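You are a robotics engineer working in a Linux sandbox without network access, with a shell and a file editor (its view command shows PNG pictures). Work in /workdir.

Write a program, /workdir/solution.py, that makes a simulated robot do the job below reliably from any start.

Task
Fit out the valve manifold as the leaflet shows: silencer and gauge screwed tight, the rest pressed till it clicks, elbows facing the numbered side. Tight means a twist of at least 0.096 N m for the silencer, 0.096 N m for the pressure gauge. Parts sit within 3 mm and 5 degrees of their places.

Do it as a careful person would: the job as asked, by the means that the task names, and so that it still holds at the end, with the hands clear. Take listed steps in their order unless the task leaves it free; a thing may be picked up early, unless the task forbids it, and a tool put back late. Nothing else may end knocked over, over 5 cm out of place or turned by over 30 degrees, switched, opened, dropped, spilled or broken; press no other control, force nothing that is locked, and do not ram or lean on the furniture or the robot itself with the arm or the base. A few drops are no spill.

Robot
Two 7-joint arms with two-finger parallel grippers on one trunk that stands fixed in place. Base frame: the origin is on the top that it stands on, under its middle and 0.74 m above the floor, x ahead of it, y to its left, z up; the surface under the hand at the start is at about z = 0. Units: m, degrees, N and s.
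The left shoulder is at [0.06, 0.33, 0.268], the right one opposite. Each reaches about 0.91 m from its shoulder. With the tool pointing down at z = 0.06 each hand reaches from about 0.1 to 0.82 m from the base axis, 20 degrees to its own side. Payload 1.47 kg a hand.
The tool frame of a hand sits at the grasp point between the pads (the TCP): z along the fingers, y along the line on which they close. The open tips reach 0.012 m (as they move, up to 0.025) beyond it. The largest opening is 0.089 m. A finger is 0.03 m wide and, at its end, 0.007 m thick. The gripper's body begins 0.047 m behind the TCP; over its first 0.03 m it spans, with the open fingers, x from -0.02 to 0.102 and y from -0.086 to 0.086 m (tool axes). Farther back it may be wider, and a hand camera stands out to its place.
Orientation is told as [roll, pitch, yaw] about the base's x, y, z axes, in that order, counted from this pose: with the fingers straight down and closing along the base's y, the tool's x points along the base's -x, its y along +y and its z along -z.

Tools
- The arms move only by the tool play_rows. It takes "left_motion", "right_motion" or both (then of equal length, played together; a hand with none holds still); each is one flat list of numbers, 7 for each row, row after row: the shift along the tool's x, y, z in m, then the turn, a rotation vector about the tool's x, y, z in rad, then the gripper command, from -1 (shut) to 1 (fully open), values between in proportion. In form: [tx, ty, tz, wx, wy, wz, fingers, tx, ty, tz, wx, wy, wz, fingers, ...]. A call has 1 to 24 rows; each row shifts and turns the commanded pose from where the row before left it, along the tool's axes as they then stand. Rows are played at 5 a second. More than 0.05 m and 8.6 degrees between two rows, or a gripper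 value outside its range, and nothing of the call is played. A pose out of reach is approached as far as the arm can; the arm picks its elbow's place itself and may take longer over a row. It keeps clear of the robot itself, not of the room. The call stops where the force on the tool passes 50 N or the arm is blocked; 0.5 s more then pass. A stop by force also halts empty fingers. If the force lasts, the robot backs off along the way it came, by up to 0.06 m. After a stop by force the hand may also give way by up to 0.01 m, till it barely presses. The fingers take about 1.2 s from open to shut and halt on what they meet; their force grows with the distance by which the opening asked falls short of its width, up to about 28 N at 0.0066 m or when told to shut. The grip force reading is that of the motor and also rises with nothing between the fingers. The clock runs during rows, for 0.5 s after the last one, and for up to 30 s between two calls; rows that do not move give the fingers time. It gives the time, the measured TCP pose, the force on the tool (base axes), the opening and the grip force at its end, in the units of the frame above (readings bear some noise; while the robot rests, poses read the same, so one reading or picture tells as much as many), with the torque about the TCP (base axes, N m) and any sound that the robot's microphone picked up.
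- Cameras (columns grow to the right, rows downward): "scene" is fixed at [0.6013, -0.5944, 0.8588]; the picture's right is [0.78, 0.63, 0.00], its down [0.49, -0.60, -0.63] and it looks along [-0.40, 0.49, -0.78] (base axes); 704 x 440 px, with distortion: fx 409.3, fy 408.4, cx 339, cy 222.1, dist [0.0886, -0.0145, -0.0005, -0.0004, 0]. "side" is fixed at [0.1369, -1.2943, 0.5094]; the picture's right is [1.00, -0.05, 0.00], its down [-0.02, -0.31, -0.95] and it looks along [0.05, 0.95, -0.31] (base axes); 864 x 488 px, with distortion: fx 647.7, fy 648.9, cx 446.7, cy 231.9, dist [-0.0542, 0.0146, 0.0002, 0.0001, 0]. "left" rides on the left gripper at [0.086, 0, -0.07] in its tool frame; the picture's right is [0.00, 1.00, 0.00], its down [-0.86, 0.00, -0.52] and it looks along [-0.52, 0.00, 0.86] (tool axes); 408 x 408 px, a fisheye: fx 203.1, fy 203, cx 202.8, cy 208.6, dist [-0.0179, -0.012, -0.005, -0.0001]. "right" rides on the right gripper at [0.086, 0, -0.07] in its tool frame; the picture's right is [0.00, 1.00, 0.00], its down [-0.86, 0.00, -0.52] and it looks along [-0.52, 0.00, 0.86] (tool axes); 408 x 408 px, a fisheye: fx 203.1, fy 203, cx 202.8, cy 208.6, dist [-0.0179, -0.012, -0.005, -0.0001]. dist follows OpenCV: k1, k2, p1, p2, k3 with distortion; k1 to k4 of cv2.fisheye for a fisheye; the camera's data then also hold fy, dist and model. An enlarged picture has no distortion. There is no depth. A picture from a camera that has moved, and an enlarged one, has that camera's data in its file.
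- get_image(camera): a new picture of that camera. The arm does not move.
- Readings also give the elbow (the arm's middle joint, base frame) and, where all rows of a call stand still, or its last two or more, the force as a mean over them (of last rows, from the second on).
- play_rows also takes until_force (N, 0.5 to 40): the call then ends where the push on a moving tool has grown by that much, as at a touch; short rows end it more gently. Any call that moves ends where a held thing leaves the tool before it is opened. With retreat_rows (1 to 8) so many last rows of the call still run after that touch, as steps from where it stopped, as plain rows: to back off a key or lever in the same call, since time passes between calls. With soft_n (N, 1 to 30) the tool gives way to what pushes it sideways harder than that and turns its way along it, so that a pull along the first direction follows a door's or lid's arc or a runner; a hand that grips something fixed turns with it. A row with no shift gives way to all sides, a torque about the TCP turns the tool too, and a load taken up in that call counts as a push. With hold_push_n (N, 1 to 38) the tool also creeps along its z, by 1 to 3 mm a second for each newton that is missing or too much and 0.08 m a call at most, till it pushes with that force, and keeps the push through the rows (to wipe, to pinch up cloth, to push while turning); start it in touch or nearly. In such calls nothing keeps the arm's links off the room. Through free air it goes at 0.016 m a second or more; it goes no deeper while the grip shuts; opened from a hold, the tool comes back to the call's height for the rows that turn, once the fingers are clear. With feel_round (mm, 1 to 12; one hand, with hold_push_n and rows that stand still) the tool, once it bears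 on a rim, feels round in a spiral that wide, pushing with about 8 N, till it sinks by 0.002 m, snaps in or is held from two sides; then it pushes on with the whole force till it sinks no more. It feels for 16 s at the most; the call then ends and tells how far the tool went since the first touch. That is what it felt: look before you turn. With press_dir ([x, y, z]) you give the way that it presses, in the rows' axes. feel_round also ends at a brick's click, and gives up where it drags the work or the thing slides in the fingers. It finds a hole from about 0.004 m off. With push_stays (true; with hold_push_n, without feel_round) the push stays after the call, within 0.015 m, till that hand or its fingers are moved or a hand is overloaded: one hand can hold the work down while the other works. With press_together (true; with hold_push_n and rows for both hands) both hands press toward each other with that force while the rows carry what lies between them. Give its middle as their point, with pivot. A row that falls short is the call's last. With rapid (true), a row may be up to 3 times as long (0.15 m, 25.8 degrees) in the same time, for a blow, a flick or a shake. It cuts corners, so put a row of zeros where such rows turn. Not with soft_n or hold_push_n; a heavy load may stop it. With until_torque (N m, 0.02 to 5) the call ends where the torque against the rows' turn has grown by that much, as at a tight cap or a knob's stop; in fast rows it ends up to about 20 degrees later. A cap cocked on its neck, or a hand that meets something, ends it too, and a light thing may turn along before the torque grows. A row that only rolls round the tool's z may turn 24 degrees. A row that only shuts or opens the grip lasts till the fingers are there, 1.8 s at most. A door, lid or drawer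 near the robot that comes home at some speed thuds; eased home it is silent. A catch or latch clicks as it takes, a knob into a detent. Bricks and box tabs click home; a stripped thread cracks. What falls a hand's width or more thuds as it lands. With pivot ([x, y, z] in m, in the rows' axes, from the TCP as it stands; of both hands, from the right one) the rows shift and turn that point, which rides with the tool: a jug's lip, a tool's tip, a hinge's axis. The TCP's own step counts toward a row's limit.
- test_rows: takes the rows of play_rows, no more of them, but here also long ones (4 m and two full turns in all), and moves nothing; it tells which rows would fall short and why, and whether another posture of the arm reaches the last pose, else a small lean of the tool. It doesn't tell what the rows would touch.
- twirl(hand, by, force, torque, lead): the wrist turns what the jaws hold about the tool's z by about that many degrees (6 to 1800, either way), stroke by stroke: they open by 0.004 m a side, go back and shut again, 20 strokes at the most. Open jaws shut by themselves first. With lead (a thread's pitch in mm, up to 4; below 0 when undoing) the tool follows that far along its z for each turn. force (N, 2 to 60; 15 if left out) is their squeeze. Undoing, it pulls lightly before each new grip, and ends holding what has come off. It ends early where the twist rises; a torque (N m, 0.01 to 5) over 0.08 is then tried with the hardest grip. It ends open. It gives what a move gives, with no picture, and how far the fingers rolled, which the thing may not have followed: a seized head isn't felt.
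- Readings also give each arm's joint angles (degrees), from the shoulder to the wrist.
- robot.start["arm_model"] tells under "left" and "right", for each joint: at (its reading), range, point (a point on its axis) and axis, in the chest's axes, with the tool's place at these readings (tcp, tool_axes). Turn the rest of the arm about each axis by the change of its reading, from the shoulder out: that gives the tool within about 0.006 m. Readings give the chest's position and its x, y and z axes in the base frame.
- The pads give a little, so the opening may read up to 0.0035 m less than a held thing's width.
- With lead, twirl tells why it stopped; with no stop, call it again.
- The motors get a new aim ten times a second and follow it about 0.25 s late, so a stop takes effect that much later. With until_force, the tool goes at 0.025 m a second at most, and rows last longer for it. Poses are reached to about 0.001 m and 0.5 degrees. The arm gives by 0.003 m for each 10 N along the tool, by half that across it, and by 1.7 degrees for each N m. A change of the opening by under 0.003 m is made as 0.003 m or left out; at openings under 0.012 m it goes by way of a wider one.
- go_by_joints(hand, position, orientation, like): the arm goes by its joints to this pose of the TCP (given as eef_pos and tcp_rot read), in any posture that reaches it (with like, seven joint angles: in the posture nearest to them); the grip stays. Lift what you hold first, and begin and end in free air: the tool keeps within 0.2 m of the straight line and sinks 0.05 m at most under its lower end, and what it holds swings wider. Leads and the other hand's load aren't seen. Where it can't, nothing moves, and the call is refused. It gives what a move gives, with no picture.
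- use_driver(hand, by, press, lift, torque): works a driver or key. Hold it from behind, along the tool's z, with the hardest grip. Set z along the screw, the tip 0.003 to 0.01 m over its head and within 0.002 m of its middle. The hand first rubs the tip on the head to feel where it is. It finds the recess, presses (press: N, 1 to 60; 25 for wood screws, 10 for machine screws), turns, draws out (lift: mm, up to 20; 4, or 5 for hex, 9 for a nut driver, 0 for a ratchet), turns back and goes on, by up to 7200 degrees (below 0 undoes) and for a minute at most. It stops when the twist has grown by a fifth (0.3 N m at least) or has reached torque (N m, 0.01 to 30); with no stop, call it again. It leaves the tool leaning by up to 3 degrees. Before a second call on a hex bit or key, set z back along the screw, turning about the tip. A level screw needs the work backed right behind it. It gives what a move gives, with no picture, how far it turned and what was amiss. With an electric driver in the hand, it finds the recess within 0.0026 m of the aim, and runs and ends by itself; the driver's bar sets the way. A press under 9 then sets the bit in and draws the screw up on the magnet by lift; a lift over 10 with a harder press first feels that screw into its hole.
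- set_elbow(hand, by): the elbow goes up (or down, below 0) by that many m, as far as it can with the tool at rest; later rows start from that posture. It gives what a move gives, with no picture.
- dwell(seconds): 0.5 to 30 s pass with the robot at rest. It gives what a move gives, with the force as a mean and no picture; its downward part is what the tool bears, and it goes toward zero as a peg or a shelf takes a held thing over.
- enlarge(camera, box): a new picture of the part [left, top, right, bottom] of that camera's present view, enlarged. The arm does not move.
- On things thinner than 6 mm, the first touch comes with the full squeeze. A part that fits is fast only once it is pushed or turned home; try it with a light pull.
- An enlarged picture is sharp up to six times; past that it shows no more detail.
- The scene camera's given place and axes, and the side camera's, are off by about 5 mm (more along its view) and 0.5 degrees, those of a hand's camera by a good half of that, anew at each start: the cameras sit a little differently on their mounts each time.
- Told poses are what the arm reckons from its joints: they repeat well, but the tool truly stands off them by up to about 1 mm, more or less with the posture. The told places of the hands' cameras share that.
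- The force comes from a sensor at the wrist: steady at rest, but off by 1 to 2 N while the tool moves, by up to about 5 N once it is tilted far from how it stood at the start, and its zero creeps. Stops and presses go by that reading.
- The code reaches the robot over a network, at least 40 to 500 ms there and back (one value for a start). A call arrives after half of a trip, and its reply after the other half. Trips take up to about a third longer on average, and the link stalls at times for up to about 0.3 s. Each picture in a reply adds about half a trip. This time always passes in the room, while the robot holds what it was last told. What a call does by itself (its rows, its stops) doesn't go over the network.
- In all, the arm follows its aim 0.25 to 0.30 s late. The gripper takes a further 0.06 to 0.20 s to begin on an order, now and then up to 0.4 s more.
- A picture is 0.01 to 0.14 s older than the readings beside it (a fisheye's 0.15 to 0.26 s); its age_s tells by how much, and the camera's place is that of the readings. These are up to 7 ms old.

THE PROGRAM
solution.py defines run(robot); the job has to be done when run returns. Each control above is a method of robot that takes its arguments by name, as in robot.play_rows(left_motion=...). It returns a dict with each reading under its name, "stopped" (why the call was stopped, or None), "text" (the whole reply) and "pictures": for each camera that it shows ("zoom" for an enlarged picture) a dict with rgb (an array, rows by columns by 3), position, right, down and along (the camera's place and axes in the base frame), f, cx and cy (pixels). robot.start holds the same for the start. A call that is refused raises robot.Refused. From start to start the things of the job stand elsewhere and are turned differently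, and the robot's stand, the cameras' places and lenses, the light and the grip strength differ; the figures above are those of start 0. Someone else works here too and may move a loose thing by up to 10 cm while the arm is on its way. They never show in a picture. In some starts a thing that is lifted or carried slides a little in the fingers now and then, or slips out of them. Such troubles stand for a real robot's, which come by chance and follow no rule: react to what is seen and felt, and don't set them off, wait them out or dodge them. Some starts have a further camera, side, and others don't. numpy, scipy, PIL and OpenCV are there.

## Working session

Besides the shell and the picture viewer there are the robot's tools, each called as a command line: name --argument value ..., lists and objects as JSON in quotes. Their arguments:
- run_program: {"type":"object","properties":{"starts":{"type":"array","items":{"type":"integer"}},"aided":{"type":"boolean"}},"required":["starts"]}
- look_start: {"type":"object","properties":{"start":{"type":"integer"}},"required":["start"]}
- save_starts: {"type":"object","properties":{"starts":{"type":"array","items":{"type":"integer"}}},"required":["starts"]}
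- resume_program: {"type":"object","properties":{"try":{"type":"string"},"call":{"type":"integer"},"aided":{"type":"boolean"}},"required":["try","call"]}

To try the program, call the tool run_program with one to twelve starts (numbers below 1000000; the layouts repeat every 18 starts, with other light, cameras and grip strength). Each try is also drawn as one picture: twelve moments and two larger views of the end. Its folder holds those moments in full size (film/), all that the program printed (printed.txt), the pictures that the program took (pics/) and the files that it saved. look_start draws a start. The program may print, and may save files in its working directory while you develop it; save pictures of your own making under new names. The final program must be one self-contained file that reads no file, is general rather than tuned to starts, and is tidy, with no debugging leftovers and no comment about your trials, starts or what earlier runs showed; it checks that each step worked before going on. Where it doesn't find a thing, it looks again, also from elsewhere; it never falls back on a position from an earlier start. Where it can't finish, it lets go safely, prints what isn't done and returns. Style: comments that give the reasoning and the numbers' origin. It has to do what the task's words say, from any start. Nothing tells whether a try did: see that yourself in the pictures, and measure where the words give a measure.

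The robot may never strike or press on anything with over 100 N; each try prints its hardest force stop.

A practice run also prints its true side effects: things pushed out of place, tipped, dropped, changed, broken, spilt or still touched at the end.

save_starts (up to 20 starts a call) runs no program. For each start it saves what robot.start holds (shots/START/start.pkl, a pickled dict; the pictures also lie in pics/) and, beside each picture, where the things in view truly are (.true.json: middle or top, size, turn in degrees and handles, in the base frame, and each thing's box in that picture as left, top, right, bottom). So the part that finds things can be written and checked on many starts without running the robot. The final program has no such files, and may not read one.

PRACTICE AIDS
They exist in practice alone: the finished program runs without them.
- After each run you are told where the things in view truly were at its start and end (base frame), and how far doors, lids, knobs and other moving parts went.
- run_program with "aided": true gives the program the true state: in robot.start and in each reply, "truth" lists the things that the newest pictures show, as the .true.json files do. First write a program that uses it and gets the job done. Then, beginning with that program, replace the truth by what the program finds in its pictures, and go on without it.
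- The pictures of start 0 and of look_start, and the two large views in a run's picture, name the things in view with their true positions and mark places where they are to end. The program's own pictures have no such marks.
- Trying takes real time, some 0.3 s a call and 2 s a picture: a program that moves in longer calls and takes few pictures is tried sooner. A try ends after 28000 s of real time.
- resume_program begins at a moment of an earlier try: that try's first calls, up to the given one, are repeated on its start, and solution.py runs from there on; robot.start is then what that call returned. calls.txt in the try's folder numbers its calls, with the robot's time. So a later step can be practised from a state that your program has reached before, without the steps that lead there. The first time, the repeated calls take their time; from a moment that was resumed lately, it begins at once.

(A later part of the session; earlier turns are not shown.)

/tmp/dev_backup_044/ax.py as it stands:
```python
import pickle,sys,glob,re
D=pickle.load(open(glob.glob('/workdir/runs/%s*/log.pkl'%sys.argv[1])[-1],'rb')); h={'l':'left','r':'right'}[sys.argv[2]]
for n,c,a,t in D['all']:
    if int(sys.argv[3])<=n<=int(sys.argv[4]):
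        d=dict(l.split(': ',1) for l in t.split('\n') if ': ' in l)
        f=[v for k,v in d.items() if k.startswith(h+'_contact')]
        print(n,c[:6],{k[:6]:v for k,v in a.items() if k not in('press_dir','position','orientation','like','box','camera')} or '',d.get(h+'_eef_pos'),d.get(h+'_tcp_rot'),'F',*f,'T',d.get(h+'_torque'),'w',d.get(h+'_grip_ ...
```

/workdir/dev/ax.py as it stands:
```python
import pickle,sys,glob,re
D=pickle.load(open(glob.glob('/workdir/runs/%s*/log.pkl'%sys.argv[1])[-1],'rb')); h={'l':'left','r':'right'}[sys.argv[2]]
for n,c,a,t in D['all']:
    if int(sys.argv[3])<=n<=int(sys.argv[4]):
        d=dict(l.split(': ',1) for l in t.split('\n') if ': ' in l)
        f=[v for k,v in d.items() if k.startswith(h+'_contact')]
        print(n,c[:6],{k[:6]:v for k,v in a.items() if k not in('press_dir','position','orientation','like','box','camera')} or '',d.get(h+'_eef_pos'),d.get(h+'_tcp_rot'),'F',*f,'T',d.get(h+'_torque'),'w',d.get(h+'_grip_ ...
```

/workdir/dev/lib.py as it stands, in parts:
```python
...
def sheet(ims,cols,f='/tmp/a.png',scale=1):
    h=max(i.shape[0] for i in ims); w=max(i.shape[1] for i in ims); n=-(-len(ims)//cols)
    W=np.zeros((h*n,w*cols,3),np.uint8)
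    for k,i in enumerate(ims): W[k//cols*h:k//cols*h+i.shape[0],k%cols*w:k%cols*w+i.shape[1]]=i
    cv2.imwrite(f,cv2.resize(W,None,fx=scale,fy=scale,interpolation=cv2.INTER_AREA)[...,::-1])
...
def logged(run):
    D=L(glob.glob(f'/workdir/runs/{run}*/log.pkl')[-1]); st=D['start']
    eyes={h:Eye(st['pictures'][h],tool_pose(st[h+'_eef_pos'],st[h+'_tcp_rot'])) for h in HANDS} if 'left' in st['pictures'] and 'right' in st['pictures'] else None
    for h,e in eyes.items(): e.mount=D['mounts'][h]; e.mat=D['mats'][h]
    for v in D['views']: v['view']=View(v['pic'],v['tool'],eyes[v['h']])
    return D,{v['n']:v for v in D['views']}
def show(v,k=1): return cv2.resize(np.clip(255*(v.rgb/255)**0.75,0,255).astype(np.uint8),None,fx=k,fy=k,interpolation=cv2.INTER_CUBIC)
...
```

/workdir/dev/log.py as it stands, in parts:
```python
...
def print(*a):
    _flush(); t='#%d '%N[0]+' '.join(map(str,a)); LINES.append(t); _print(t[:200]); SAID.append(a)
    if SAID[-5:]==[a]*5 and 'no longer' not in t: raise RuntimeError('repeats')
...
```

```bash
cd /workdir/dev; cat > t_g.py <<'E'
exec(open('lib.py').read())
D,V=logged('048_start2031')
ns=[n for n in V if 700<=n<=790]
print(ns,[V[n]['who'] for n in ns])
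sel=[n for n in ns if 716<=n<=753]
sheet([cv2.resize(show(V[n]['view']),(520,520)) for n in sel],2)
E
python3 t_g.py; python3 ax.py 048_start2031 r 715 752; sed -n 1,200p p8_plan.py
```

```text
[701, 704, 707, 710, 713, 715, 717, 731, 740, 753, 767, 769, 771, 773, 778, 780, 782, 784, 787, 790] ['look', 'look', 'look', 'look', 'look', 'look', 'look', 'look', 'hand_over', 'aim', 'survey', 'survey', 'survey', 'survey', 'survey', 'survey', 'survey', 'survey', 'look', 'look']
715 enlarg  None None F T None w None   
716 play_r  [0.3722, -0.4706, 0.1061] [0.2, -0.3, 41.1] F [0.6, 0.0, 0.3] T [-0.01, 0.09, 0.02] w 0.0888   
717 enlarg  None None F T None w None   
718 play_r  [0.3729, -0.469, 0.0855] [-0.1, 0.0, 30.6] F [0.6, -0.1, 0.3] T [0.0, 0.08, 0.01] w 0.052   
719 play_r  [0.3722, -0.4691, 0.0503] [0.1, 0.4, 31.2] F [0.6, -0.5, -0.1] T [0.06, 0.1, 0.0] w 0.052   
720 play_r {'until_': 4} [0.3729, -0.4687, 0.025] [-0.1, -0.1, 30.6] F [0.4, 0.1, 0.4] T [-0.03, 0.06, 0.01] w 0.052   
721 play_r  [0.373, -0.4688, 0.0252] [-0.1, -0.1, 30.6] F [0.2, 0.0, 0.9] T [-0.03, 0.07, 0.01] w 0.0396   
722 play_r  [0.373, -0.4685, 0.0851] [-0.1, -0.1, 30.6] F [0.6, -0.1, -0.3] T [0.0, 0.09, -0.01] w 0.0396   
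723 play_r  [0.3998, -0.416, 0.0875] [-0.5, 29.2, 89.8] F [0.4, 0.1, -0.8] T [-0.06, 0.05, -0.03] w 0.0396   
724 play_r  [0.3991, -0.4031, 0.0498] [0.4, 29.0, 90.1] F [0.1, -0.1, -0.6] T [-0.02, 0.02, -0.01] w 0.0396   
725 play_r  [0.4007, -0.4027, 0.0502] [-0.2, 28.9, 89.8] F [0.3, 0.2, -0.8] T [-0.06, 0.04, -0.03] w 0.0396   
726 play_r  [0.4001, -0.4041, 0.0486] [0.1, 29.0, 90.2] F [0.6, 0.5, -0.9] T [-0.11, 0.06, -0.04] w 0.0396   
727 play_r {'until_': 3} [0.4, -0.4153, 0.0285] [0.0, 29.0, 90.2] F [0.8, 0.3, -0.4] T [-0.07, 0.04, -0.03] w 0.0396  ['stopped in row 8 (right hand): the force on the tool changed by as much as was asked; the '] 
728 play_r  [0.4, -0.4153, 0.0285] [0.0, 29.0, 90.2] F [0.4, 0.3, -0.2] T [-0.07, 0.06, -0.03] w 0.0512   
729 play_r  [0.4004, -0.3853, 0.0805] [-0.1, 29.0, 90.3] F [0.8, 0.5, -0.6] T [-0.13, 0.08, -0.07] w 0.0512   
730 play_r  [0.3997, -0.421, 0.1104] [0.2, 0.3, 89.8] F [0.5, 0.0, 0.3] T [-0.02, 0.08, 0.01] w 0.0888   
731 enlarg  None None F T None w None   
732 play_r  [0.4028, -0.408, 0.0952] [0.0, -0.3, 89.9] F [0.7, 0.0, 0.6] T [-0.01, 0.1, 0.01] w 0.052   
733 play_r  [0.4033, -0.4092, 0.06] [0.1, -0.4, 89.8] F [0.4, -0.2, 0.2] T [0.01, 0.07, 0.01] w 0.052   
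734 play_r {'until_': 4} [0.404, -0.409, 0.035] [0.0, -0.3, 89.9] F [0.6, 0.0, 0.3] T [-0.02, 0.09, 0.02] w 0.052   
735 play_r  [0.404, -0.409, 0.035] [0.0, -0.3, 89.9] F [0.7, -0.1, 0.5] T [-0.02, 0.08, 0.01] w 0.0392   
736 play_r  [0.404, -0.4087, 0.0947] [-0.1, -0.3, 89.9] F [0.6, -0.3, -0.3] T [0.02, 0.08, 0.0] w 0.0392   
737 play_r  [0.4602, -0.0004, 0.0888] [0.3, -44.9, 89.8] F [0.5, 0.1, 0.7] T [-0.17, 0.05, 0.09] w 0.0392   
738 play_r  [0.46, -0.0003, 0.0904] [-0.4, -44.9, 90.3] F [0.6, -0.1, 0.8] T [-0.16, 0.06, 0.1] w 0.0392   
739 play_r  [0.46, -0.0003, 0.0904] [-0.4, -44.9, 90.3] F [0.6, 0.0, 0.8] T [-0.17, 0.06, 0.09] w 0.0392   
740 enlarg  None None F T None w None   
741 play_r  [0.46, -0.0002, 0.0905] [-0.4, -44.9, 90.3] F [0.7, -0.1, 0.9] T [-0.19, 0.06, 0.09] w 0.0392   
742 play_r  [0.46, -0.0002, 0.0905] [-0.4, -44.9, 90.3] F [0.7, -0.1, 0.8] T [-0.17, 0.06, 0.09] w 0.0392   
743 play_r  [0.46, -0.0002, 0.0904] [-0.4, -44.9, 90.3] F [0.6, 0.1, 0.8] T [-0.2, 0.05, 0.09] w 0.0392   
744 play_r  [0.46, -0.0003, 0.0905] [-0.4, -44.9, 90.3] F [0.7, 0.1, 0.9] T [-0.2, 0.06, 0.1] w 0.0392   
745 play_r {'until_': 4} [0.46, -0.0002, 0.0905] [-0.4, -44.9, 90.3] F [0.6, 0.0, 0.8] T [-0.19, 0.05, 0.09] w 0.0392   
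746 play_r  [0.4601, -0.0007, 0.0907] [-0.4, -44.9, 90.3] F [0.4, -1.4, 1.8] T [-0.1, 0.01, 0.08] w 0.0392   
747 play_r  [0.46, -0.0003, 0.0899] [-0.4, -45.0, 90.3] F [0.6, 0.1, 1.3] T [-0.18, 0.06, 0.1] w 0.0888   
748 play_r  [0.4587, -0.0424, 0.1319] [-0.5, -44.9, 90.4] F [0.6, 0.2, 1.4] T [-0.2, 0.07, 0.1] w 0.0888   
749 play_r  [0.4093, -0.6252, 0.2766] [3.5, 8.9, -110.8] F [0.1, 0.1, 0.5] T [-0.04, 0.06, 0.0] w 0.0888   
750 play_r  [0.3348, -0.7353, 0.3008] [-0.3, 0.2, -90.0] F [0.7, 0.0, 0.3] T [-0.01, 0.11, 0.01] w 0.0888   
751 go_by_ {'hand': 'right'} [0.3346, -0.7356, 0.3] [0.0, -0.2, -90.1] F [0.4, 0.1, 0.3] T [-0.02, 0.06, 0.0] w 0.0888   
752 play_r  [0.3349, -0.7354, 0.2997] [-0.1, -0.2, -90.1] F [0.5, 0.0, 0.3] T [-0.02, 0.07, 0.0] w 0.0888   
# ---------------------------------------------------------------- plans

CORNERS = np.array([(-1, -1, 0), (-1, 1, 0), (1, -1, 0), (1, 1, 0)])
BACK = 0.06  # a grasp begins and ends this far back along the fingers
# An arm with nothing to do waits high over its own end of the table, with its upper arm upright.
PARKED = {hand: tool_pose((0.335, 0.735 * side, 0.3), (0, 0, 90 * side)) for hand, side in SIDE.items()}


class Grasp:
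    """The tool's pose in a part's frame, from that of the fingertips, and the part's width there."""

    def __init__(self, fingertips, width):
        self.tool, self.width = fingertips @ shift(z=-tips(width)), width


def taking(kind, spin=0):
    """The grasp that fits a part: from above, with the camera behind it unless spun."""
    x, z, width = kind.take
    return Grasp(frame(-Z, X, (x, 0, z)) @ turn(Z, spin), width)


def giving(thing):
    """The grasp on a part that lies on its side which leaves its top to the other hand."""
    z, width = thing.kind.give
    depth = min((thing.kind.points @ thing.down).max() - 1.5 * MM, 8.5 * MM)
    return Grasp(frame(thing.down, -Z, thing.down * depth + Z * z), width)


def loose_grasps(thing):
    """Any grasps good enough to shift a part, the best first.

    Good ones meet the part on two opposite patches that do not lie at the edge of the pads.
    """
    skin, found = apply(thing.pose, thing.kind.skin), []
    along = thing.pose[:3, :3] @ (X if abs(thing.pose[2, 0]) < 0.5 else Y)
    for spin, lean, lift in itertools.product(range(0, 360, 15), (0, 15, -15, 30, -30, 45), (1.5, 6.5, 20)):
        R = frame(-Z, along) @ turn(Z, spin) @ turn(Y, lean)
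        rise = skin[:, 2].min() + (lift + 16 * math.sin(math.radians(abs(lean)))) * MM
        R[:3, 3] = thing.middle + R[:3, 2] * (rise - thing.middle[2]) / R[2, 2]
        points = apply(inv(R), skin) / MM
        for offset in (0, 7, -7, 14, -14, 21, -21):
            aside = offset * turn(Y, -lean)[:3, 0]  # along the table
            x, y, z = (points - aside).T
            sure, maybe = (np.abs(x) < 13) & (z < -2), (np.abs(x) < 18) & (z < 1.5)
            if sure.sum() < 10 or not 6 < np.ptp(y[maybe]) < 76:
                continue
            low, high = y[maybe].min(), y[maybe].max()
            patches = [np.c_[x, z][maybe & (np.abs(y - face) < 0.5)] for face in (low, high)]
            overlap = np.minimum(*[p.max(0) for p in patches]) - np.maximum(*[p.min(0) for p in patches])
            doubt = high - low - np.ptp(y[sure])
            if overlap.min() > -1.5 and doubt < 0.7:  # a part that widens past the pads would be squeezed out
                cost = doubt + abs(offset) / 10 + abs(lean) / 15 + lift / 5 - min(overlap.max(), 10) / 5
                tip = inv(thing.pose) @ R @ pose(p=(aside + Y * (low + high) / 2) * MM)
                found.append((cost, Grasp(tip, (high - low) * MM)))
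    return [grasp for _, grasp in sorted(found, key=lambda f: f[0])]


def nearest_hands(thing):
    return sorted(HANDS, key=lambda hand: -SIDE[hand] * thing.middle[1])


class Plan:
    """Which hand picks a part and how; then it is fitted by `fitter`, or put down as `aside`.

    With an opening of 0 the part is not picked, but pushed there.
    """

    def __init__(self, thing, hand, grasp, opening, fitter=None, aside=None):
        self.thing, self.hand, self.grasp, self.opening = thing, hand, grasp, opening
        self.fitter, self.aside = fitter, aside


class Planner:
    """Chooses grasps and ways that keep clear of all that is known to stand on the bench."""

    def __init__(self, arms, bench):
        self.arms, self.bench = arms, bench
        trunk = np.linspace((-0.02, 0, 0.3), (-0.02, 0, 0.6), 7)
        self.others = {hand: np.vstack([trunk, arms[other].spine(arms[other].joints(PARKED[other]))])
                       for hand, other in OTHER.items()}
        self.barred = {hand: [] for hand in HANDS}  # poses that the arm has turned out not to reach

    def reaches(self, hand, T, opening=WIDEST, folded=False):
        """Whether the joints allow the pose, and the controller will find it clear of the robot itself.

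        That takes 0.13 m (two links' radii) from the trunk and the other arm, and room for the knuckles.
        """
        arm, others = self.arms[hand], self.others[hand]
        q = arm.joints(T)
        wrist, knuckles = apply(T, (0, 0, -0.2)), apply(T, np.outer((1, -1), Y) * (0.079 + 0.4 * opening) - 0.045 * Z)
        return q is not None and arm.allows(q, folded) and cdist(arm.spine(q), others).min() > 0.13 \
            and cdist(knuckles[:, :2], [self.arms[OTHER[hand]].shoulder[:2]]).min() > 0.06 \
            and all(np.linalg.norm(wrist - apply(bad, (0, 0, -0.2))) > 0.035 for bad in self.barred[hand])

    def opening(self, hands, T, width, heights):
        """The first of these hands that can come to T along its fingers, and its opening; or None."""
        for play, margin in ((12, 4), (9, 2), (6, 1)):
            opening = min(width + play * MM, WIDEST)
            cloud = hand_cloud(round(opening / MM), margin)
            if all(heights.fits(T @ shift(z=-back), cloud) for back in (0, 0.01, 0.03, BACK)):
                return next(((hand, opening) for hand in hands
                             if all(self.reaches(hand, T @ shift(z=-back), opening) for back in (0, BACK))), None)
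        return None

    def fitting(self, hand, kind, grasp, heights):
        """The part's pose at its seat, spun if it is round, where this hand can bring it there; or None."""
        cloud = hand_cloud(round(grasp.width / MM) + 10, 2)
        spun = math.degrees(math.atan2(grasp.tool[1, 0], grasp.tool[0, 0]))
        for spin in np.array([0, 45, -45]) - spun if kind.round else (0,):
            place = self.bench.seat(kind) @ turn(Z, spin)
            T = place @ grasp.tool
            if heights.fits(T, cloud) and all(self.reaches(hand, moved(T, Z * up), grasp.width, kind.thread)
                                              for up in (0, BACK)):
                return place
        return None

    def direct(self, thing, heights):
        """A plan that gets the part from where it lies to its seat in one go, or None."""
        kind = thing.kind
        hands = nearest_hands(thing)
        if thing.pose[2, 2] > 0.5:
            spins = sorted(range(0, 360, 30 if kind.round else 180),
                           key=lambda spin: -taking(kind, spin).tool[:3, 0] @ thing.pose[2, :3].round(1))
            for spin, hand in itertools.product(spins, hands):
                grasp = taking(kind, spin)
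                way = self.opening([hand], thing.pose @ grasp.tool, grasp.width, heights)
                if way and self.fitting(hand, kind, grasp, heights) is not None:
                    return Plan(thing, hand, grasp, way[1], fitter=hand)
        elif abs(thing.down[1]) == 1:
            grasp = giving(thing)
            givers = (hand for hand in hands
                      if self.fitting(OTHER[hand], kind, taking(kind), heights) is not None)
            way = self.opening(givers, thing.pose @ grasp.tool, grasp.width, heights)
            if way:
                return Plan(thing, way[0], grasp, way[1], fitter=OTHER[way[0]])
        return None

    def room(self, points, heights):
        """How far the bare mat stretches round each point. Close to the arms' columns it is of no use."""
        bare = (heights.z < MM) & self.bench.top
        columns = cdist(points[:, :2], [arm.shoulder[:2] for arm in self.arms.values()]).min(1) - 0.085
        return np.minimum(cv2.distanceTransform(bare.astype(np.uint8), cv2.DIST_L2, 5)[heights.cells(points)] * MM,
                          columns)

    def spots(self, near, heights):
        """Free places on the mat, the nearest first; room counts up to 70 mm, half a hand."""
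        grid = np.mgrid[0.12:0.5:0.02, -0.5:0.51:0.02, 0:1].reshape(3, -1).T
        room = self.room(grid, heights)
        order = np.argsort(np.linalg.norm(grid - near, axis=1) - 20 * np.minimum(room, 0.07))
        spots = []
        for spot in grid[order][room[order] > 0.042]:
            if all(np.linalg.norm(spot - other) > 0.09 for other in spots):
                spots.append(spot)
        return spots

    def detour(self, thing, heights):
        """A plan that lifts the part to a place from which it has a direct one, or None.

        A part that rests the wrong way is set down well past its balance, and drops on a better side.
        """
        kind, spots, grasps = thing.kind, self.spots(thing.middle, heights), loose_grasps(thing)

        @functools.lru_cache(maxsize=None)
        def serves(rest, k, yaw):  # even if the part lands 8 mm off
            down = np.array(rest)
            return all(self.direct(Thing(kind, kind.resting(down, yaw, spots[k] + off), down), heights)
                       for off in 8 * MM * CORNERS)

        handy = [rest for rest in kind.rests if (rest[2] == -1 or abs(rest[1]) == 1) and rest @ thing.down > -0.1]
        for short, rest in itertools.product((0.3, 1.3), sorted(handy, key=lambda rest: -rest @ thing.down)):
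            down = unit(rest + short * thing.down)  # tilted by 73 degrees or, where the hand has no room, by 38
            level, bare = kind.resting(down, 0, np.array((0.5, 0, MM))), Heights()
            ways = ((grasp, self.opening(nearest_hands(thing), thing.pose @ grasp.tool, grasp.width, heights))
                    for grasp in grasps if grasp.tool[:3, 2] @ down > 0.5
                    and bare.fits(level @ grasp.tool, hand_cloud(round(grasp.width / MM) + 6, 1)))
            for grasp, (hand, opening) in itertools.islice(((g, way) for g, way in ways if way), 16):
                for k, yaw in itertools.product(range(len(spots)), range(0, 360, 45)):
                    aside = Thing(kind, kind.resting(down, yaw, spots[k]), rest)
                    if self.opening([hand], moved(aside.pose, Z * MM) @ grasp.tool, grasp.width, heights) \
                            and serves(tuple(rest), k, yaw):
                        return Plan(thing, hand, grasp, opening, aside=aside)
        return None

    def shove(self, thing, heights, gain=0.004):
        """A plan that pushes a part with shut fingers to where it has so much more room; or None."""
        ways = [far * turn(Z, heading)[:3, 0] for heading in range(0, 360, 15) for far in (0.03, 0.06, 0.09)]
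        *room, now = np.minimum(self.room(thing.middle + np.array(ways + [0 * X]), heights), 0.05)
        points = thing.points
        tip = hand_cloud(0, 0)[hand_cloud(0, 0)[:, 2] > tips(0) - 0.01]
        for k in np.argsort(np.linalg.norm(ways, axis=1) / 10 - room):
            way, ahead = ways[k], unit(ways[k])
            core = np.linspace(thing.middle, thing.middle + way, 20)[:, None] + 6 * MM * CORNERS
            if room[k] < now + gain or not heights.fits(np.eye(4), core.reshape(-1, 3)):
                continue
            for across, lean, spin, lift in itertools.product((0, 8, -8, 16, -16), (0, -12, -22, 15, 30),
                                                              (90, -90, 0, 180, 45, -45, 135, -135), (2, 7)):
                T = frame(-Z, ahead) @ turn(Z, spin) @ turn(Y, lean)
                T = moved(T, thing.middle + across * MM * np.cross(Z, ahead) - apply(T, (0, 0, tips(0))))
                fingers = apply(T, tip)
                T = moved(T, ahead * ((points @ ahead).min() - (fingers @ ahead).max() - 3 * MM)
```

View /tmp/a.png

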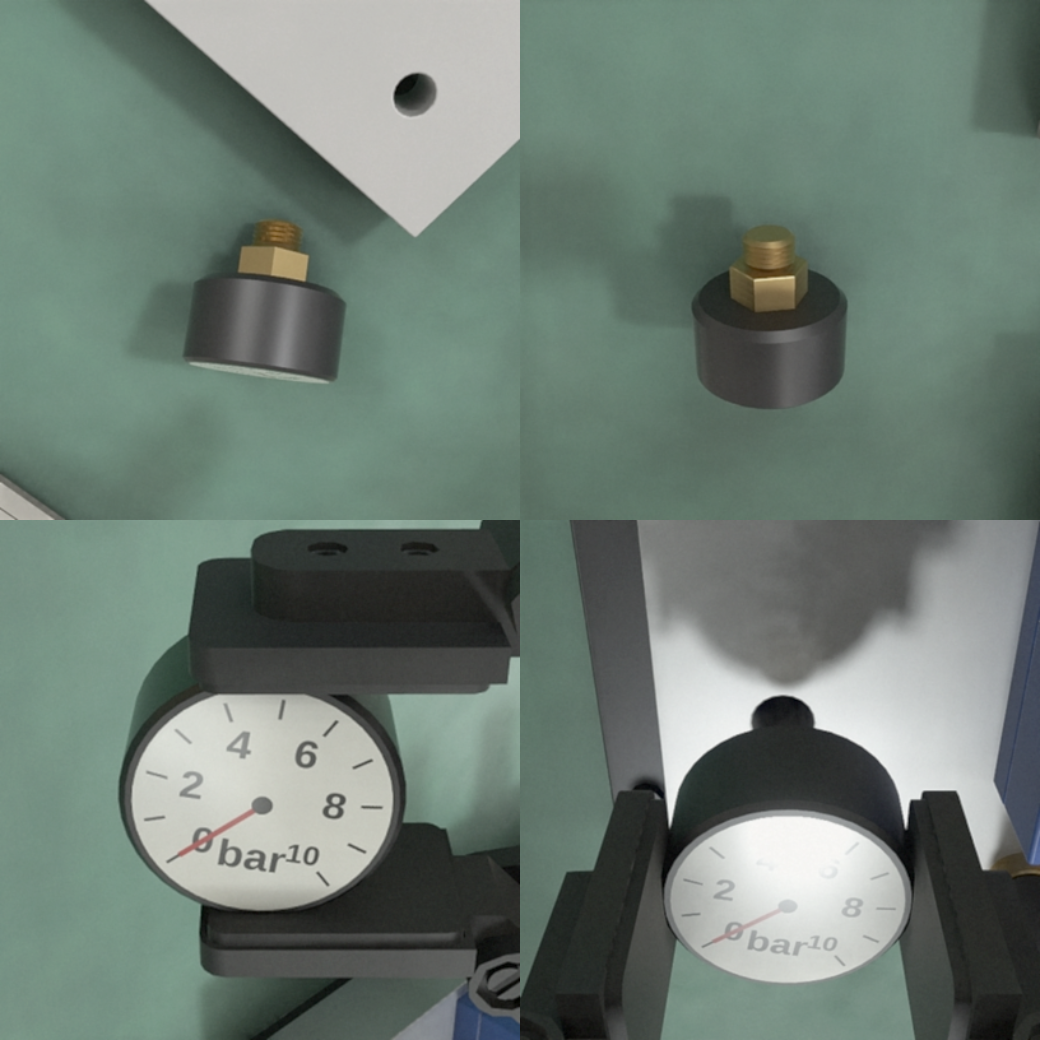

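```bash
cd /workdir/dev; cat p7_find.py; sed -n 200,306p p8_plan.py; cat x_swiv.py; cat log.py
```

```text
# ---------------------------------------------------------------- finding things

def refit(solids, T, about, views, sigma, reaches, screens=()):
    """The pose near T that fits the pictures best, and the share of the outlines found.

    sigma: how far it may be off along and round the axes of the frame `about` (mm, degrees).
    """
    def place(x):
        return about @ twist(x) @ inv(about) @ T

    x, share = fit([(view, solids, lambda x, C=inv(view.camera): C @ place(x),
                     [(others, inv(view.camera) @ S) for others, S in screens]) for view in views],
                   np.r_[np.array(sigma[:3]) * MM, np.radians(sigma[3:])], reaches)
    return place(x), share


def refit_held(solids, T, pinch, axis, view, sigma, screens):
    """Refit a held part; where that goes badly, also as if it had slid down or swung between the pads."""
    best = (T, 0.0)
    for swing, slide in itertools.product((0, 8, -8, 16, -16, 25, -25), (0, 5 * MM)):
        if best[1] < 0.65:
            found, guessed = pinch @ turn(axis, swing) @ inv(pinch) @ moved(T, -slide * Z), bool(swing or slide)
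            for _ in range(3 if guessed else 1):  # a repeated fit forgets its guess
                found, share = refit(solids, found, pinch, [view], sigma, (16, 10, 6, 3, 2), screens)
            best = max(best, (found, share - 0.08 * guessed), key=lambda result: result[1])
    return best


def labelled(view, T):
    """Whether the plate's label, two to seven times as bright as the rest, shows where this pose has it."""
    label, rest = view.sample(view.pixels(apply(T, MM * np.array([[(27.6, 0, 18), (20, 0, 18)]]))))[0].mean(1)
    return label > 1.5 * rest


def find_manifold(views):
    """The manifold's pose from its light top with five dark gaskets, or None."""
    found = []
    for chart in map(Chart, views):
        contrast = halved(chart.seen * (chart.classes[..., LIGHT] - chart.classes[..., DARK]))
        contrast = cv2.copyMakeBorder(contrast, *[60] * 4, cv2.BORDER_CONSTANT)
        for yaw in range(-20, 21, 4):
            T = shift(*chart.lens[:2], MANIFOLD_TOP) @ turn(Z, yaw)
            middle = chart.pixels(T[:3, 3])
            drawn = chart.paint(np.zeros((280, 440), np.uint8), MANIFOLD[1:], T, middle - (140, 220))[::2, ::2]
            pattern = (drawn == LIGHT) - 4.0 * (drawn == DARK) - 0.5 * (drawn == MAT)
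            match = cv2.matchTemplate(contrast, pattern.astype(np.float32), cv2.TM_CCORR)
            at = 2 * (np.array(np.unravel_index(match.argmax(), match.shape)) + (70, 110) - 60)
            found.append((match.max(), pose(T[:3, :3], chart.ground(at, MANIFOLD_TOP))))
    T = max(found, key=lambda f: f[0])[1]
    T, share = refit(MANIFOLD[1:], T, T, views, (10, 10, 0.5, 0.1, 0.1, 3), (8, 5, 3, 2))
    return T if share > 0.5 else None


def lay_out(bench, views):
    """Enter the manifold, the extent of the mat and the large things on it: leaflet, bin and carton.

    Each of those is taken to rise from its near edge as the leaflet does, at 60 degrees and to 0.27 m.
    """
    bench.fixed.add(*bench.standing()[0])
    mat = np.any([reframe(chart.seen * chart.classes[..., MAT], chart.corner, Heights.CORNER, Heights.SHAPE) > 0.5
                  for chart in map(Chart, views)], 0)
    mat = opened(mat, 25)  # the leaflet's green print is narrower
    _, labels, stats, _ = cv2.connectedComponentsWithStats(mat.astype(np.uint8))
    table = np.zeros(Heights.SHAPE, np.uint8)
    outline = cv2.findNonZero((labels == 1 + stats[1:, 4].argmax()).astype(np.uint8))
    cv2.fillConvexPoly(table, cv2.convexHull(outline), 1)
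    large = opened(~mat & ~grown(bench.fixed.z > 0, 25), 90)  # wider than a few parts side by side
    large[:bench.fixed.cells(bench.place((100, 0, 0))[:3, 3])[0]] = False
    large = grown(large, 20) & ~mat & (table > 0)  # the disc had rounded the corners
    rise = np.minimum(0.015 + 1.73 * MM * np.cumsum(large, 0), 0.27)
    bench.fixed.z = np.maximum(bench.fixed.z, (np.cumsum(large, 0) > 0) * rise).astype(np.float32)
    bench.top = (table > 0) & ~grown(np.cumsum(large, 0) > 0, 4)


def best_matches(chart, gain, window, kind, down, at):
    """The pose with that side down that accounts for most of a window of the chart, and the best reversed one.

    Each comes after the total that it accounts for.
    """
    colours = sorted({solid.colour for solid in kind.solids})
    gain = halved(gain[window][..., colours])
    matches = []
    for yaw in [0] if kind.round and abs(down[2]) == 1 else range(0, 360, 12):
        T = kind.resting(down, yaw, at)
        outline = chart.pixels(apply(T, kind.points))
        corner = np.floor(outline.min(0))
        drawn = chart.paint(np.zeros(np.ceil(outline.max(0) - corner).astype(int) + 2, np.uint8),
                            kind.solids, T, corner)
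        pattern = halved(drawn[..., None] == colours)
        if np.any(np.greater(pattern.shape, gain.shape)):
            continue
        match = 4 * cv2.matchTemplate(gain, pattern, cv2.TM_CCORR)
        found = 2 * np.array(np.unravel_index(match.argmax(), match.shape)) + [w.start for w in window]
        level = apply(T, kind.middle)[2]
        by = chart.ground(found, level) - chart.ground(corner, level)
        matches.append((match.max(), Thing(kind, moved(T, by), down)))
    matches.sort(key=lambda match: -match[0])
    return matches[:1] + [match for match in matches if angle(inv(match[1].pose) @ matches[0][1].pose) > 120][:1]


def borne_out(chart, bench, expected, total, thing):
    """Fit a matched part's outline to the picture and give it its score. Returns a weight for this guess.

    The plate is nearly square across, so that only its white label tells how it lies.
    """
    drawn = chart.paint(np.zeros_like(expected), thing.kind.solids, thing.pose)
    # What lies before steel, or before a ground of its own colour, could not have added to the total.
    telling = np.count_nonzero((drawn > 0) & (drawn != expected) & (expected != STEEL))
    thing.score, share = min(total / max(telling, 0.4 * np.count_nonzero(drawn), 1), 1), 0
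    if thing.score > 0.35:
        scale = chart.view.data["f"] * MM / np.linalg.norm(thing.middle - chart.lens)  # pixels per mm
        thing.pose, share = refit(thing.kind.solids, thing.pose, shift(*thing.middle), [chart.view],
                                  (4, 4, 0.3, 1, 1, 10), np.maximum(scale * np.array([4, 2, 1, 0.5]), 2),
                                  bench.standing()[:1])
    thing.score *= share
    white = chart.paint(np.zeros_like(expected), thing.kind.solids, thing.pose) == LIGHT
    return (0.3 + share) * (0.6 + (chart.classes[white, LIGHT].mean() if white.sum() > 20 else 0.4))


def find_parts(chart, bench):
    """Enter the loose parts that a chart shows, but for those already well known.

    Wherever it differs from the bare bench, the part is put that explains most of the
    difference, and so on until nothing is left. Then each outline is fitted to the picture.
    """
    expected = np.zeros(chart.seen.shape, np.uint8)
    for solids, T in bench.standing():
        chart.paint(expected, solids, T)
    known = chart.paint(np.zeros_like(expected), bench.robot + [Heights.BRACKET], np.eye(4))
    for thing in bench.loose:
        if thing.score > 0.5:
            chart.paint(known, thing.kind.solids, thing.pose)
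    usable = chart.seen & (reframe(bench.top, Heights.CORNER, chart.corner, chart.seen.shape) > 0) \
        & ~grown(known > 0, 5) \
        & ~opened((chart.classes[..., MAT] < 0.5) & ~grown(expected > 0, 4) & chart.seen, 80)  # an arm in view
    explained = np.take_along_axis(chart.classes, expected[..., None], -1)
    # Blur eats into a part's edges, so a pixel that fails to match counts less than one that does.
    gain = (chart.classes - explained) * usable[..., None]
    gain[gain < 0] *= 0.6
    left = opened(usable & (explained[..., 0] < 0.5), 5)
    while True:
        count, labels, stats, middles = cv2.connectedComponentsWithStats(left.astype(np.uint8))
        label = 1 + stats[1:, 4].argmax() if count > 1 else 0
        if not label or stats[label, 4] < 120:
            return
        blob = labels == label
        j, i, wide, high = stats[label, :4]
        window = np.s_[max(i - 35, 0):i + high + 35, max(j - 35, 0):j + wide + 35]
        at = chart.ground(middles[label, ::-1], 0.01) * (1, 1, 0)
        for level in (0.022, MANIFOLD_TOP):  # a part that fell may lie on the holder or the manifold
            above = chart.ground(middles[label, ::-1], level + 0.007)
            if abs(bench.fixed.at(above) - level) < 0.009:
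                at = above * (1, 1, 0) + level * Z
        area = chart.classes[blob].sum(0)
        matches = []
        for kind in bench.missing():
            for rank, down in enumerate(kind.rests if area[kind.colours].sum() > kind.least else []):
                matches += [(total * (1 - 0.02 * rank), thing)  # where two fit alike, the usual rest wins
                            for total, thing in best_matches(chart, gain, window, kind, down, at)]
        matches.sort(key=lambda match: -match[0])
        if not matches or matches[0][0] < 80:
            left &= ~blob
            continue
        # Between poses that cover nearly the same patch, the outlines decide.
        _, thing = max([(total, thing) for total, thing in matches[:5] if total > 0.85 * matches[0][0]],
                       key=lambda match: match[0] * borne_out(chart, bench, expected, *match))
        taken = grown(chart.paint(np.zeros_like(expected), thing.kind.solids, thing.pose) > 0, 2)
        left &= ~(taken if (taken & blob).any() else blob)
        gain[taken] = np.minimum(gain[taken], 0)
        bench.enter(thing)


                T = moved(T, ahead * ((points @ ahead).min() - (fingers @ ahead).max() - 3 * MM)
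                          + Z * (points[:, 2].min() - fingers[:, 2].min() + lift * MM))
                for hand in nearest_hands(thing):
                    if all(self.opening([hand], moved(T, way * part), 0, heights) for part in (0, 0.3, 0.6, 1)):
                        return Plan(thing, hand, Grasp(inv(thing.pose) @ T @ shift(z=tips(0)), 0), 0,
                                    aside=Thing(thing.kind, moved(thing.pose, way), thing.down))
        return None

    @functools.lru_cache(maxsize=None)
    def shut_in(self, thing):
        """Whether a part lies so near the manifold that those fitted before it will keep the fingers off."""
        outside = np.abs(apply(inv(self.bench.manifold), thing.middle)[:2]) - (0.06, 0.175)
        if thing.score < 0.35 or not 0 < outside.max() < 0.07:
            return False
        later = Heights(self.bench.fixed.z)
        for kind, place, _ in STEPS[:max(k for k, step in enumerate(STEPS) if step[0] is thing.kind)]:
            later.add(kind.solids, self.bench.place(place))
        later.z = cv2.dilate(later.z, np.ones((11, 11)))  # a part seen from afar may be 5 mm off
        return not any(self.opening(HANDS, thing.pose @ grasp.tool, grasp.width, later)
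                       for grasp in loose_grasps(thing))

    def plan(self, thing):
        """The next thing to do about a part, which may be to lift a neighbour out of its way; or None."""
        def any_plan(heights):
            return due and self.direct(thing, heights) or self.detour(thing, heights) or self.shove(thing, heights)

        bench = self.bench
        due = thing.kind is bench.missing()[0]
        plan = any_plan(bench.heights(thing))
        for other in bench.loose:
            if plan is None and 0 < np.linalg.norm(other.middle - thing.middle) < 0.12 \
                    and any_plan(bench.heights(thing, other)):
                plan = self.detour(other, bench.heights(other))
        return plan or self.shove(thing, bench.heights(thing), gain=-0.004)  # along the wall that it lies at

    def laying(self, hand, load, width, near):
        """An upright pose in which the hand can leave its load on the mat."""
        heights = self.bench.heights()
        lowest = max(load.points[:, 2].max(), tips(width) + MM)
        for spot, yaw in itertools.product(self.spots(near, heights), (180, 90, -90, 0)):
            T = tool_pose(spot + lowest * Z, (0, 0, yaw))
            if self.opening([hand], T, width, heights):
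                return T
        raise Trouble(f"there is no free place for the {load.kind.name}")

    def meeting(self, giver, taker_on_giver):
        """The giver's pose for a handover, where the hands meet at right angles, each leaning by 45 degrees.

        It is low and over open mat, so that a part which slips stays where it can be picked up.
        """
        heights, side = self.bench.heights(), SIDE[giver]
        sites = np.mgrid[0.3:0.47:0.04, -0.32:0.33:0.08, 0.09:0.16:0.03].reshape(3, -1).T
        cost = sites[:, 2] + 0.1 * np.abs(sites[:, 1]) - np.minimum(self.room(sites, self.bench.fixed), 0.12)
        for site in sites[np.argsort(cost)]:
            T = frame((0, -side, -1), np.array((0, side, -1)), site)
            poses = [(hand, P @ shift(z=-back)) for back in (0, BACK)
                     for hand, P in ((giver, T), (OTHER[giver], T @ taker_on_giver))]
            if all(heights.fits(moved(P, -0.02 * Z), hand_cloud(round(WIDEST / MM), 12)) and self.reaches(hand, P)
                   for hand, P in poses):
                return T
        raise Trouble("there is no room for the hands to meet")

    def lookout(self, thing, plan, turned):
        """A hand and an upright pose for a close look at a part, turned by so much from the planned grasp."""
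        heights, cloud = self.bench.heights(), hand_cloud(round(WIDEST / MM), 10)
        like = apply(turn(Z, turned), (thing.pose @ plan.grasp.tool)[:3, 0] if plan else X)
        for hand, spin, (aside, up) in itertools.product(
                [plan.hand, OTHER[plan.hand]] if plan else nearest_hands(thing),
                (0, 30, -30, 60, -60, 90, -90, 135, -135, 180),
                ((0, 0.09), (0, 0.12), (0.06, 0.14), (0.1, 0.15), (-0.1, 0.1))):
            T = frame(-Z, like, thing.middle + up * Z) @ turn(Z, spin) @ shift(aside)
            if heights.fits(moved(T, -0.01 * Z), cloud) and self.reaches(hand, T):
                return hand, T
        raise Trouble(f"neither hand gets a close look at the {thing.kind.name}")

    def route(self, hand, start, roll, goal, width, load):
        """Up, across and down: the lowest way with 15 mm to spare.

        It goes across by the joints, which takes the wrist's roll round the side that has no
        stop. Where that would brush something, the arm draws in or stretches on the way, or
        the way up and down slants toward the middle of its reach.
        """
        arm, heights = self.arms[hand], self.bench.heights()
        middle = np.array((0.33, 0.15 * SIDE[hand], 0))
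        # Drawing in by 15 degrees is a longer way round than rising by 60 mm.
        ways = sorted(itertools.product((0.1, 0.13, 0.16, 0.2, 0.3), (0, 15, -15, 30, 45)),
                      key=lambda way: way[0] + abs(way[1]) / 250)
        for margin, slant, (level, drawn) in itertools.product((12, 1), (0, 0.06, 0.12), [(0, 0)] + ways):
            cloud = np.vstack([hand_cloud(round(width / MM), margin)] + ([load.points[::4]] if load else []))
            ends = [moved(T, Z * max(level - T[2, 3], 0) + slant * unit((middle - T[:3, 3]) * (1, 1, 0)))
                    for T in (start, goal)]
            first, last = (arm.joints(T) for T in ends)
            if first is None or last is None:
                continue
            first[6] += 360 * round((roll - first[6]) / 360)
            across = []
            for part in np.linspace(0, 1, int(np.abs(last - first).max()) + 3)[1:-1]:
                bend = np.array([0, -1, 0, 1, 0, 0, 0]) * drawn * math.sin(math.pi * part)
                across.append(arm.forward(first + (last - first) * part + bend)[0])
                across[-1][2, 3] = ends[0][2, 3] + (ends[1][2, 3] - ends[0][2, 3]) * part
            if all(heights.fits(moved(T, -0.015 * Z), cloud) for T in across):
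                # A row that stands still at each corner keeps the arm from cutting it.
                return straight(start, ends[0]) + ends[:1] + paced(ends[:1] + across + ends[1:]) \
                    + ends[1:] + straight(ends[1], goal)
        raise Trouble(f"the {hand} hand has no free way to {goal[:3, 3].round(2)}")


FIRST[:]=[5]
_tu=Fitter.true_up
def _t(self,thing):
    b=self.body; g=taking(ELBOW); T=thing.pose@g.tool; h=[h for h in HANDS if not self.parked(h)][0]
    for by in (22,-12):
        self.move(h,T@shift(z=-BACK)); b.grip(h,0.03); self.feel_down(h,T); b.grip(h,0.004)
        b.line(h,thing.pose@turn(Z,by)@g.tool); b.grip(h,0.03); self.move(h,b.tool(h)@shift(z=-BACK),within=5)
        _tu(self,thing)
Fitter.true_up=_t
import pickle,time,traceback
np.set_printoptions(suppress=True,linewidth=200)
LOG={'views':[],'marks':[]}; N=[0]; VERBOSE=True
_call=Body.call
def _c(self,control,**a):
    N[0]+=1
    r=_call(self,control,**a); lines=r['text'].split('\n')
    LOG.setdefault('all',[]).append((N[0],control,{k:v for k,v in a.items() if 'motion' not in k},r['text']))
    far=[l for l in lines if 'out of reach' in l and control=='play_rows']
    touch='until_force' in a and r['stopped'] and 'changed by' in r['stopped']
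    if 'feel_round' in a: touch=True
    if control=='go_by_joints': LOG.setdefault('texts',[]).append((N[0],r['text']))
    if control in('twirl','set_elbow') or (r['stopped'] and not touch) or r.get('heard') or far:
        LOG.setdefault('texts',[]).append((N[0],r['text']))
        h=a.get('hand') or [h for h in HANDS if h+'_motion' in a][0]
        extra=[l for l in lines if not l.startswith(('t:','left_','right_','chest','stopped in','heard','stops so')) and 'joints allow' not in l]
        _note('[#%d %s]'%(N[0],' '.join(filter(None,[(r['stopped'] or '').split('; the comm')[0].split('hand): ')[-1][:70],str(r.get('heard','')),str(r.get('fingers rolled','')),' '.join(far).split('can: ')[-1][:90]]))))
    return r
Body.call=_c
_pic=Body.picture
def _p(self,hand,box=None):
    v=_pic(self,hand,box); F=FIT[0]
    who=[f.name for f in traceback.extract_stack() if f.name in('survey','look','hand_over','aim','sight')][-1:]
    LOG['views'].append(dict(n=N[0],h=hand,who=who and who[0],pic=v.data,tool=v.tool,tools={h:self.tool(h) for h in HANDS},w={h:self.width(h) for h in HANDS},
        mount=v.eye.mount,load={h:l and (l.kind.name,l.pose) for h,l in F.load.items()},manifold=F.bench.manifold,fitted=[(t.kind.name,t.pose) for t in F.bench.fitted],
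        loose=[(t.kind.name,t.pose,t.down,t.score) for t in F.bench.loose],truth=self.state.get('truth')))
    return v
Body.picture=_p
BUF=[]
def _note(t): BUF.append(t)
def _flush():
    if BUF: LINES.append(' '.join(BUF)); BUF.clear()
def _wrap(name,show):
    f=getattr(Fitter,name)
    def g(self,*a,**k):
        n=N[0]; r=f(self,*a,**k); s=show(self,r,*a,**k)
        if s: _note(s)
        return r
    setattr(Fitter,name,g)
def _mm(v): return ','.join('%.1f'%x for x in np.array(v)*1000)
_wrap('survey',lambda s,r:'#%d SURVEY '%N[0]+' '.join('%s%.1f'%(t.kind.name[:3],t.score) for t in s.bench.loose))
_wrap('look',lambda s,r,t,p:'#%d look %s %s %s'%(N[0],r[0][0],t.kind.name[:3],r[1] and ('%s %.2f'%(_mm(r[1].middle),r[1].score))))
_wrap('pick',lambda s,r,p:'w%.1f/%.1f%s'%(s.body.width(p.hand)*1000,p.grasp.width*1000,' ASIDE' if p.aside else ''))
_wrap('shove',lambda s,r,p:'SHOVE to %s'%_mm(p.aside.middle))
PL=[None]
def _aim(s,r,h,p): PL[0]=r; return '#%d seat %s'%(N[0],_mm((r-p)[:2,3]))
_wrap('aim',_aim)
def _left(s,h): return '%.1f'%((s.body.tool(h)@s.load[h].pose-PL[0])[2,3]*1000) if s.load[h] else '-'
_wrap('push',lambda s,r,h,f,**k:'%d%s:%s'%(f,'F' if 'feel_round' in k else '',_left(s,h)))
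_wrap('sight',lambda s,r,*a:'sight %s %.1fx %.1fz'%(_mm(r[:3,3]),*np.degrees(rotvec(r)[[0,2]])))
def _ins(s,r,h): _note('ok %s t=%.0f'%(h[0],s.body.state['t'])); _flush()
_wrap('insert',_ins)
_rs=refit_held
def refit_held(solids,T,pinch,axis,*a):
    r=_rs(solids,T,pinch,axis,*a); _note('%s %.2f %s %.0fd'%('pass' if axis is X else 'held',r[1],_mm(apply(inv(T),r[0][:3,3])),angle(inv(T)@r[0]))); return r
LINES=[]; _print=print
SAID=[]
def print(*a):
    _flush(); t='#%d '%N[0]+' '.join(map(str,a)); LINES.append(t); _print(t[:200]); SAID.append(a)
    if SAID[-5:]==[a]*5 and 'no longer' not in t: raise RuntimeError('repeats')
FIT=[None]; FIRST=[]
class _Proxy:
    def __init__(s,robot,start): s._r=robot; s.start=start
    def __getattr__(s,k): return getattr(s._r,k)
def _resumed(robot):
    import glob
    run,n=open('/workdir/dev/RESUME').read().split(); n=int(n); N[0]=n
    D=pickle.load(open(glob.glob('/workdir/runs/%s*/log.pkl'%run)[-1],'rb')); K={k.name:k for k,_,_ in STEPS}
    F=Fitter(_Proxy(robot,D['start'])); F.body.state.update(robot.start); LOG['start']=D['start']
    for h,e in F.body.eyes.items(): e.mount=D['mounts'][h]; e.mat=D['mats'][h]; e.calibrated=True; F.body.asked[h]=F.body.width(h)
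    first=[v for v in D['views'] if v['who']=='survey' and v['pic'].get('model')=='fisheye'][:8]; LOG['views']+=first
    v=([v for v in D['views'] if v['n']>n]+D['views'][-1:])[0]; B=F.bench; B.manifold=v['manifold']; F.surveys=1
    lay_out(B,[View(w['pic'],w['tool'],F.body.eyes[w['h']]) for w in first])
    B.fitted=[Thing(K[k],T) for k,T in v['fitted']]; B.loose=[Thing(K[k],T,d,s) for k,T,d,s in v['loose']]
    return F
def run(robot):
    LOG['start']=dict(robot.start); t=time.process_time()
    try:
        if FIRST:
            STEPS[:]=[STEPS[i] for i in FIRST]+[s for i,s in enumerate(STEPS) if i not in FIRST]; _st=Fitter.step
            def st(self,kind):
                if len(self.bench.fitted)>=len(FIRST): raise Stuck('enough')
                return _st(self,kind)
            Fitter.step=st
        FIT[0]=_resumed(robot) if robot.start['t']>1 else Fitter(robot); FIT[0].work()
    except Exception: print(''.join(traceback.format_exc().splitlines(True)[-7:]))
    if FIT[0]: LOG['mounts']={h:e.mount for h,e in FIT[0].body.eyes.items()}; LOG['mats']={h:e.mat for h,e in FIT[0].body.eyes.items()}
    pickle.dump(LOG,open('log.pkl','wb')); print('cpu %.0f'%(time.process_time()-t)); open('trace.txt','w').write('\n'.join(LINES)+'\n')
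```

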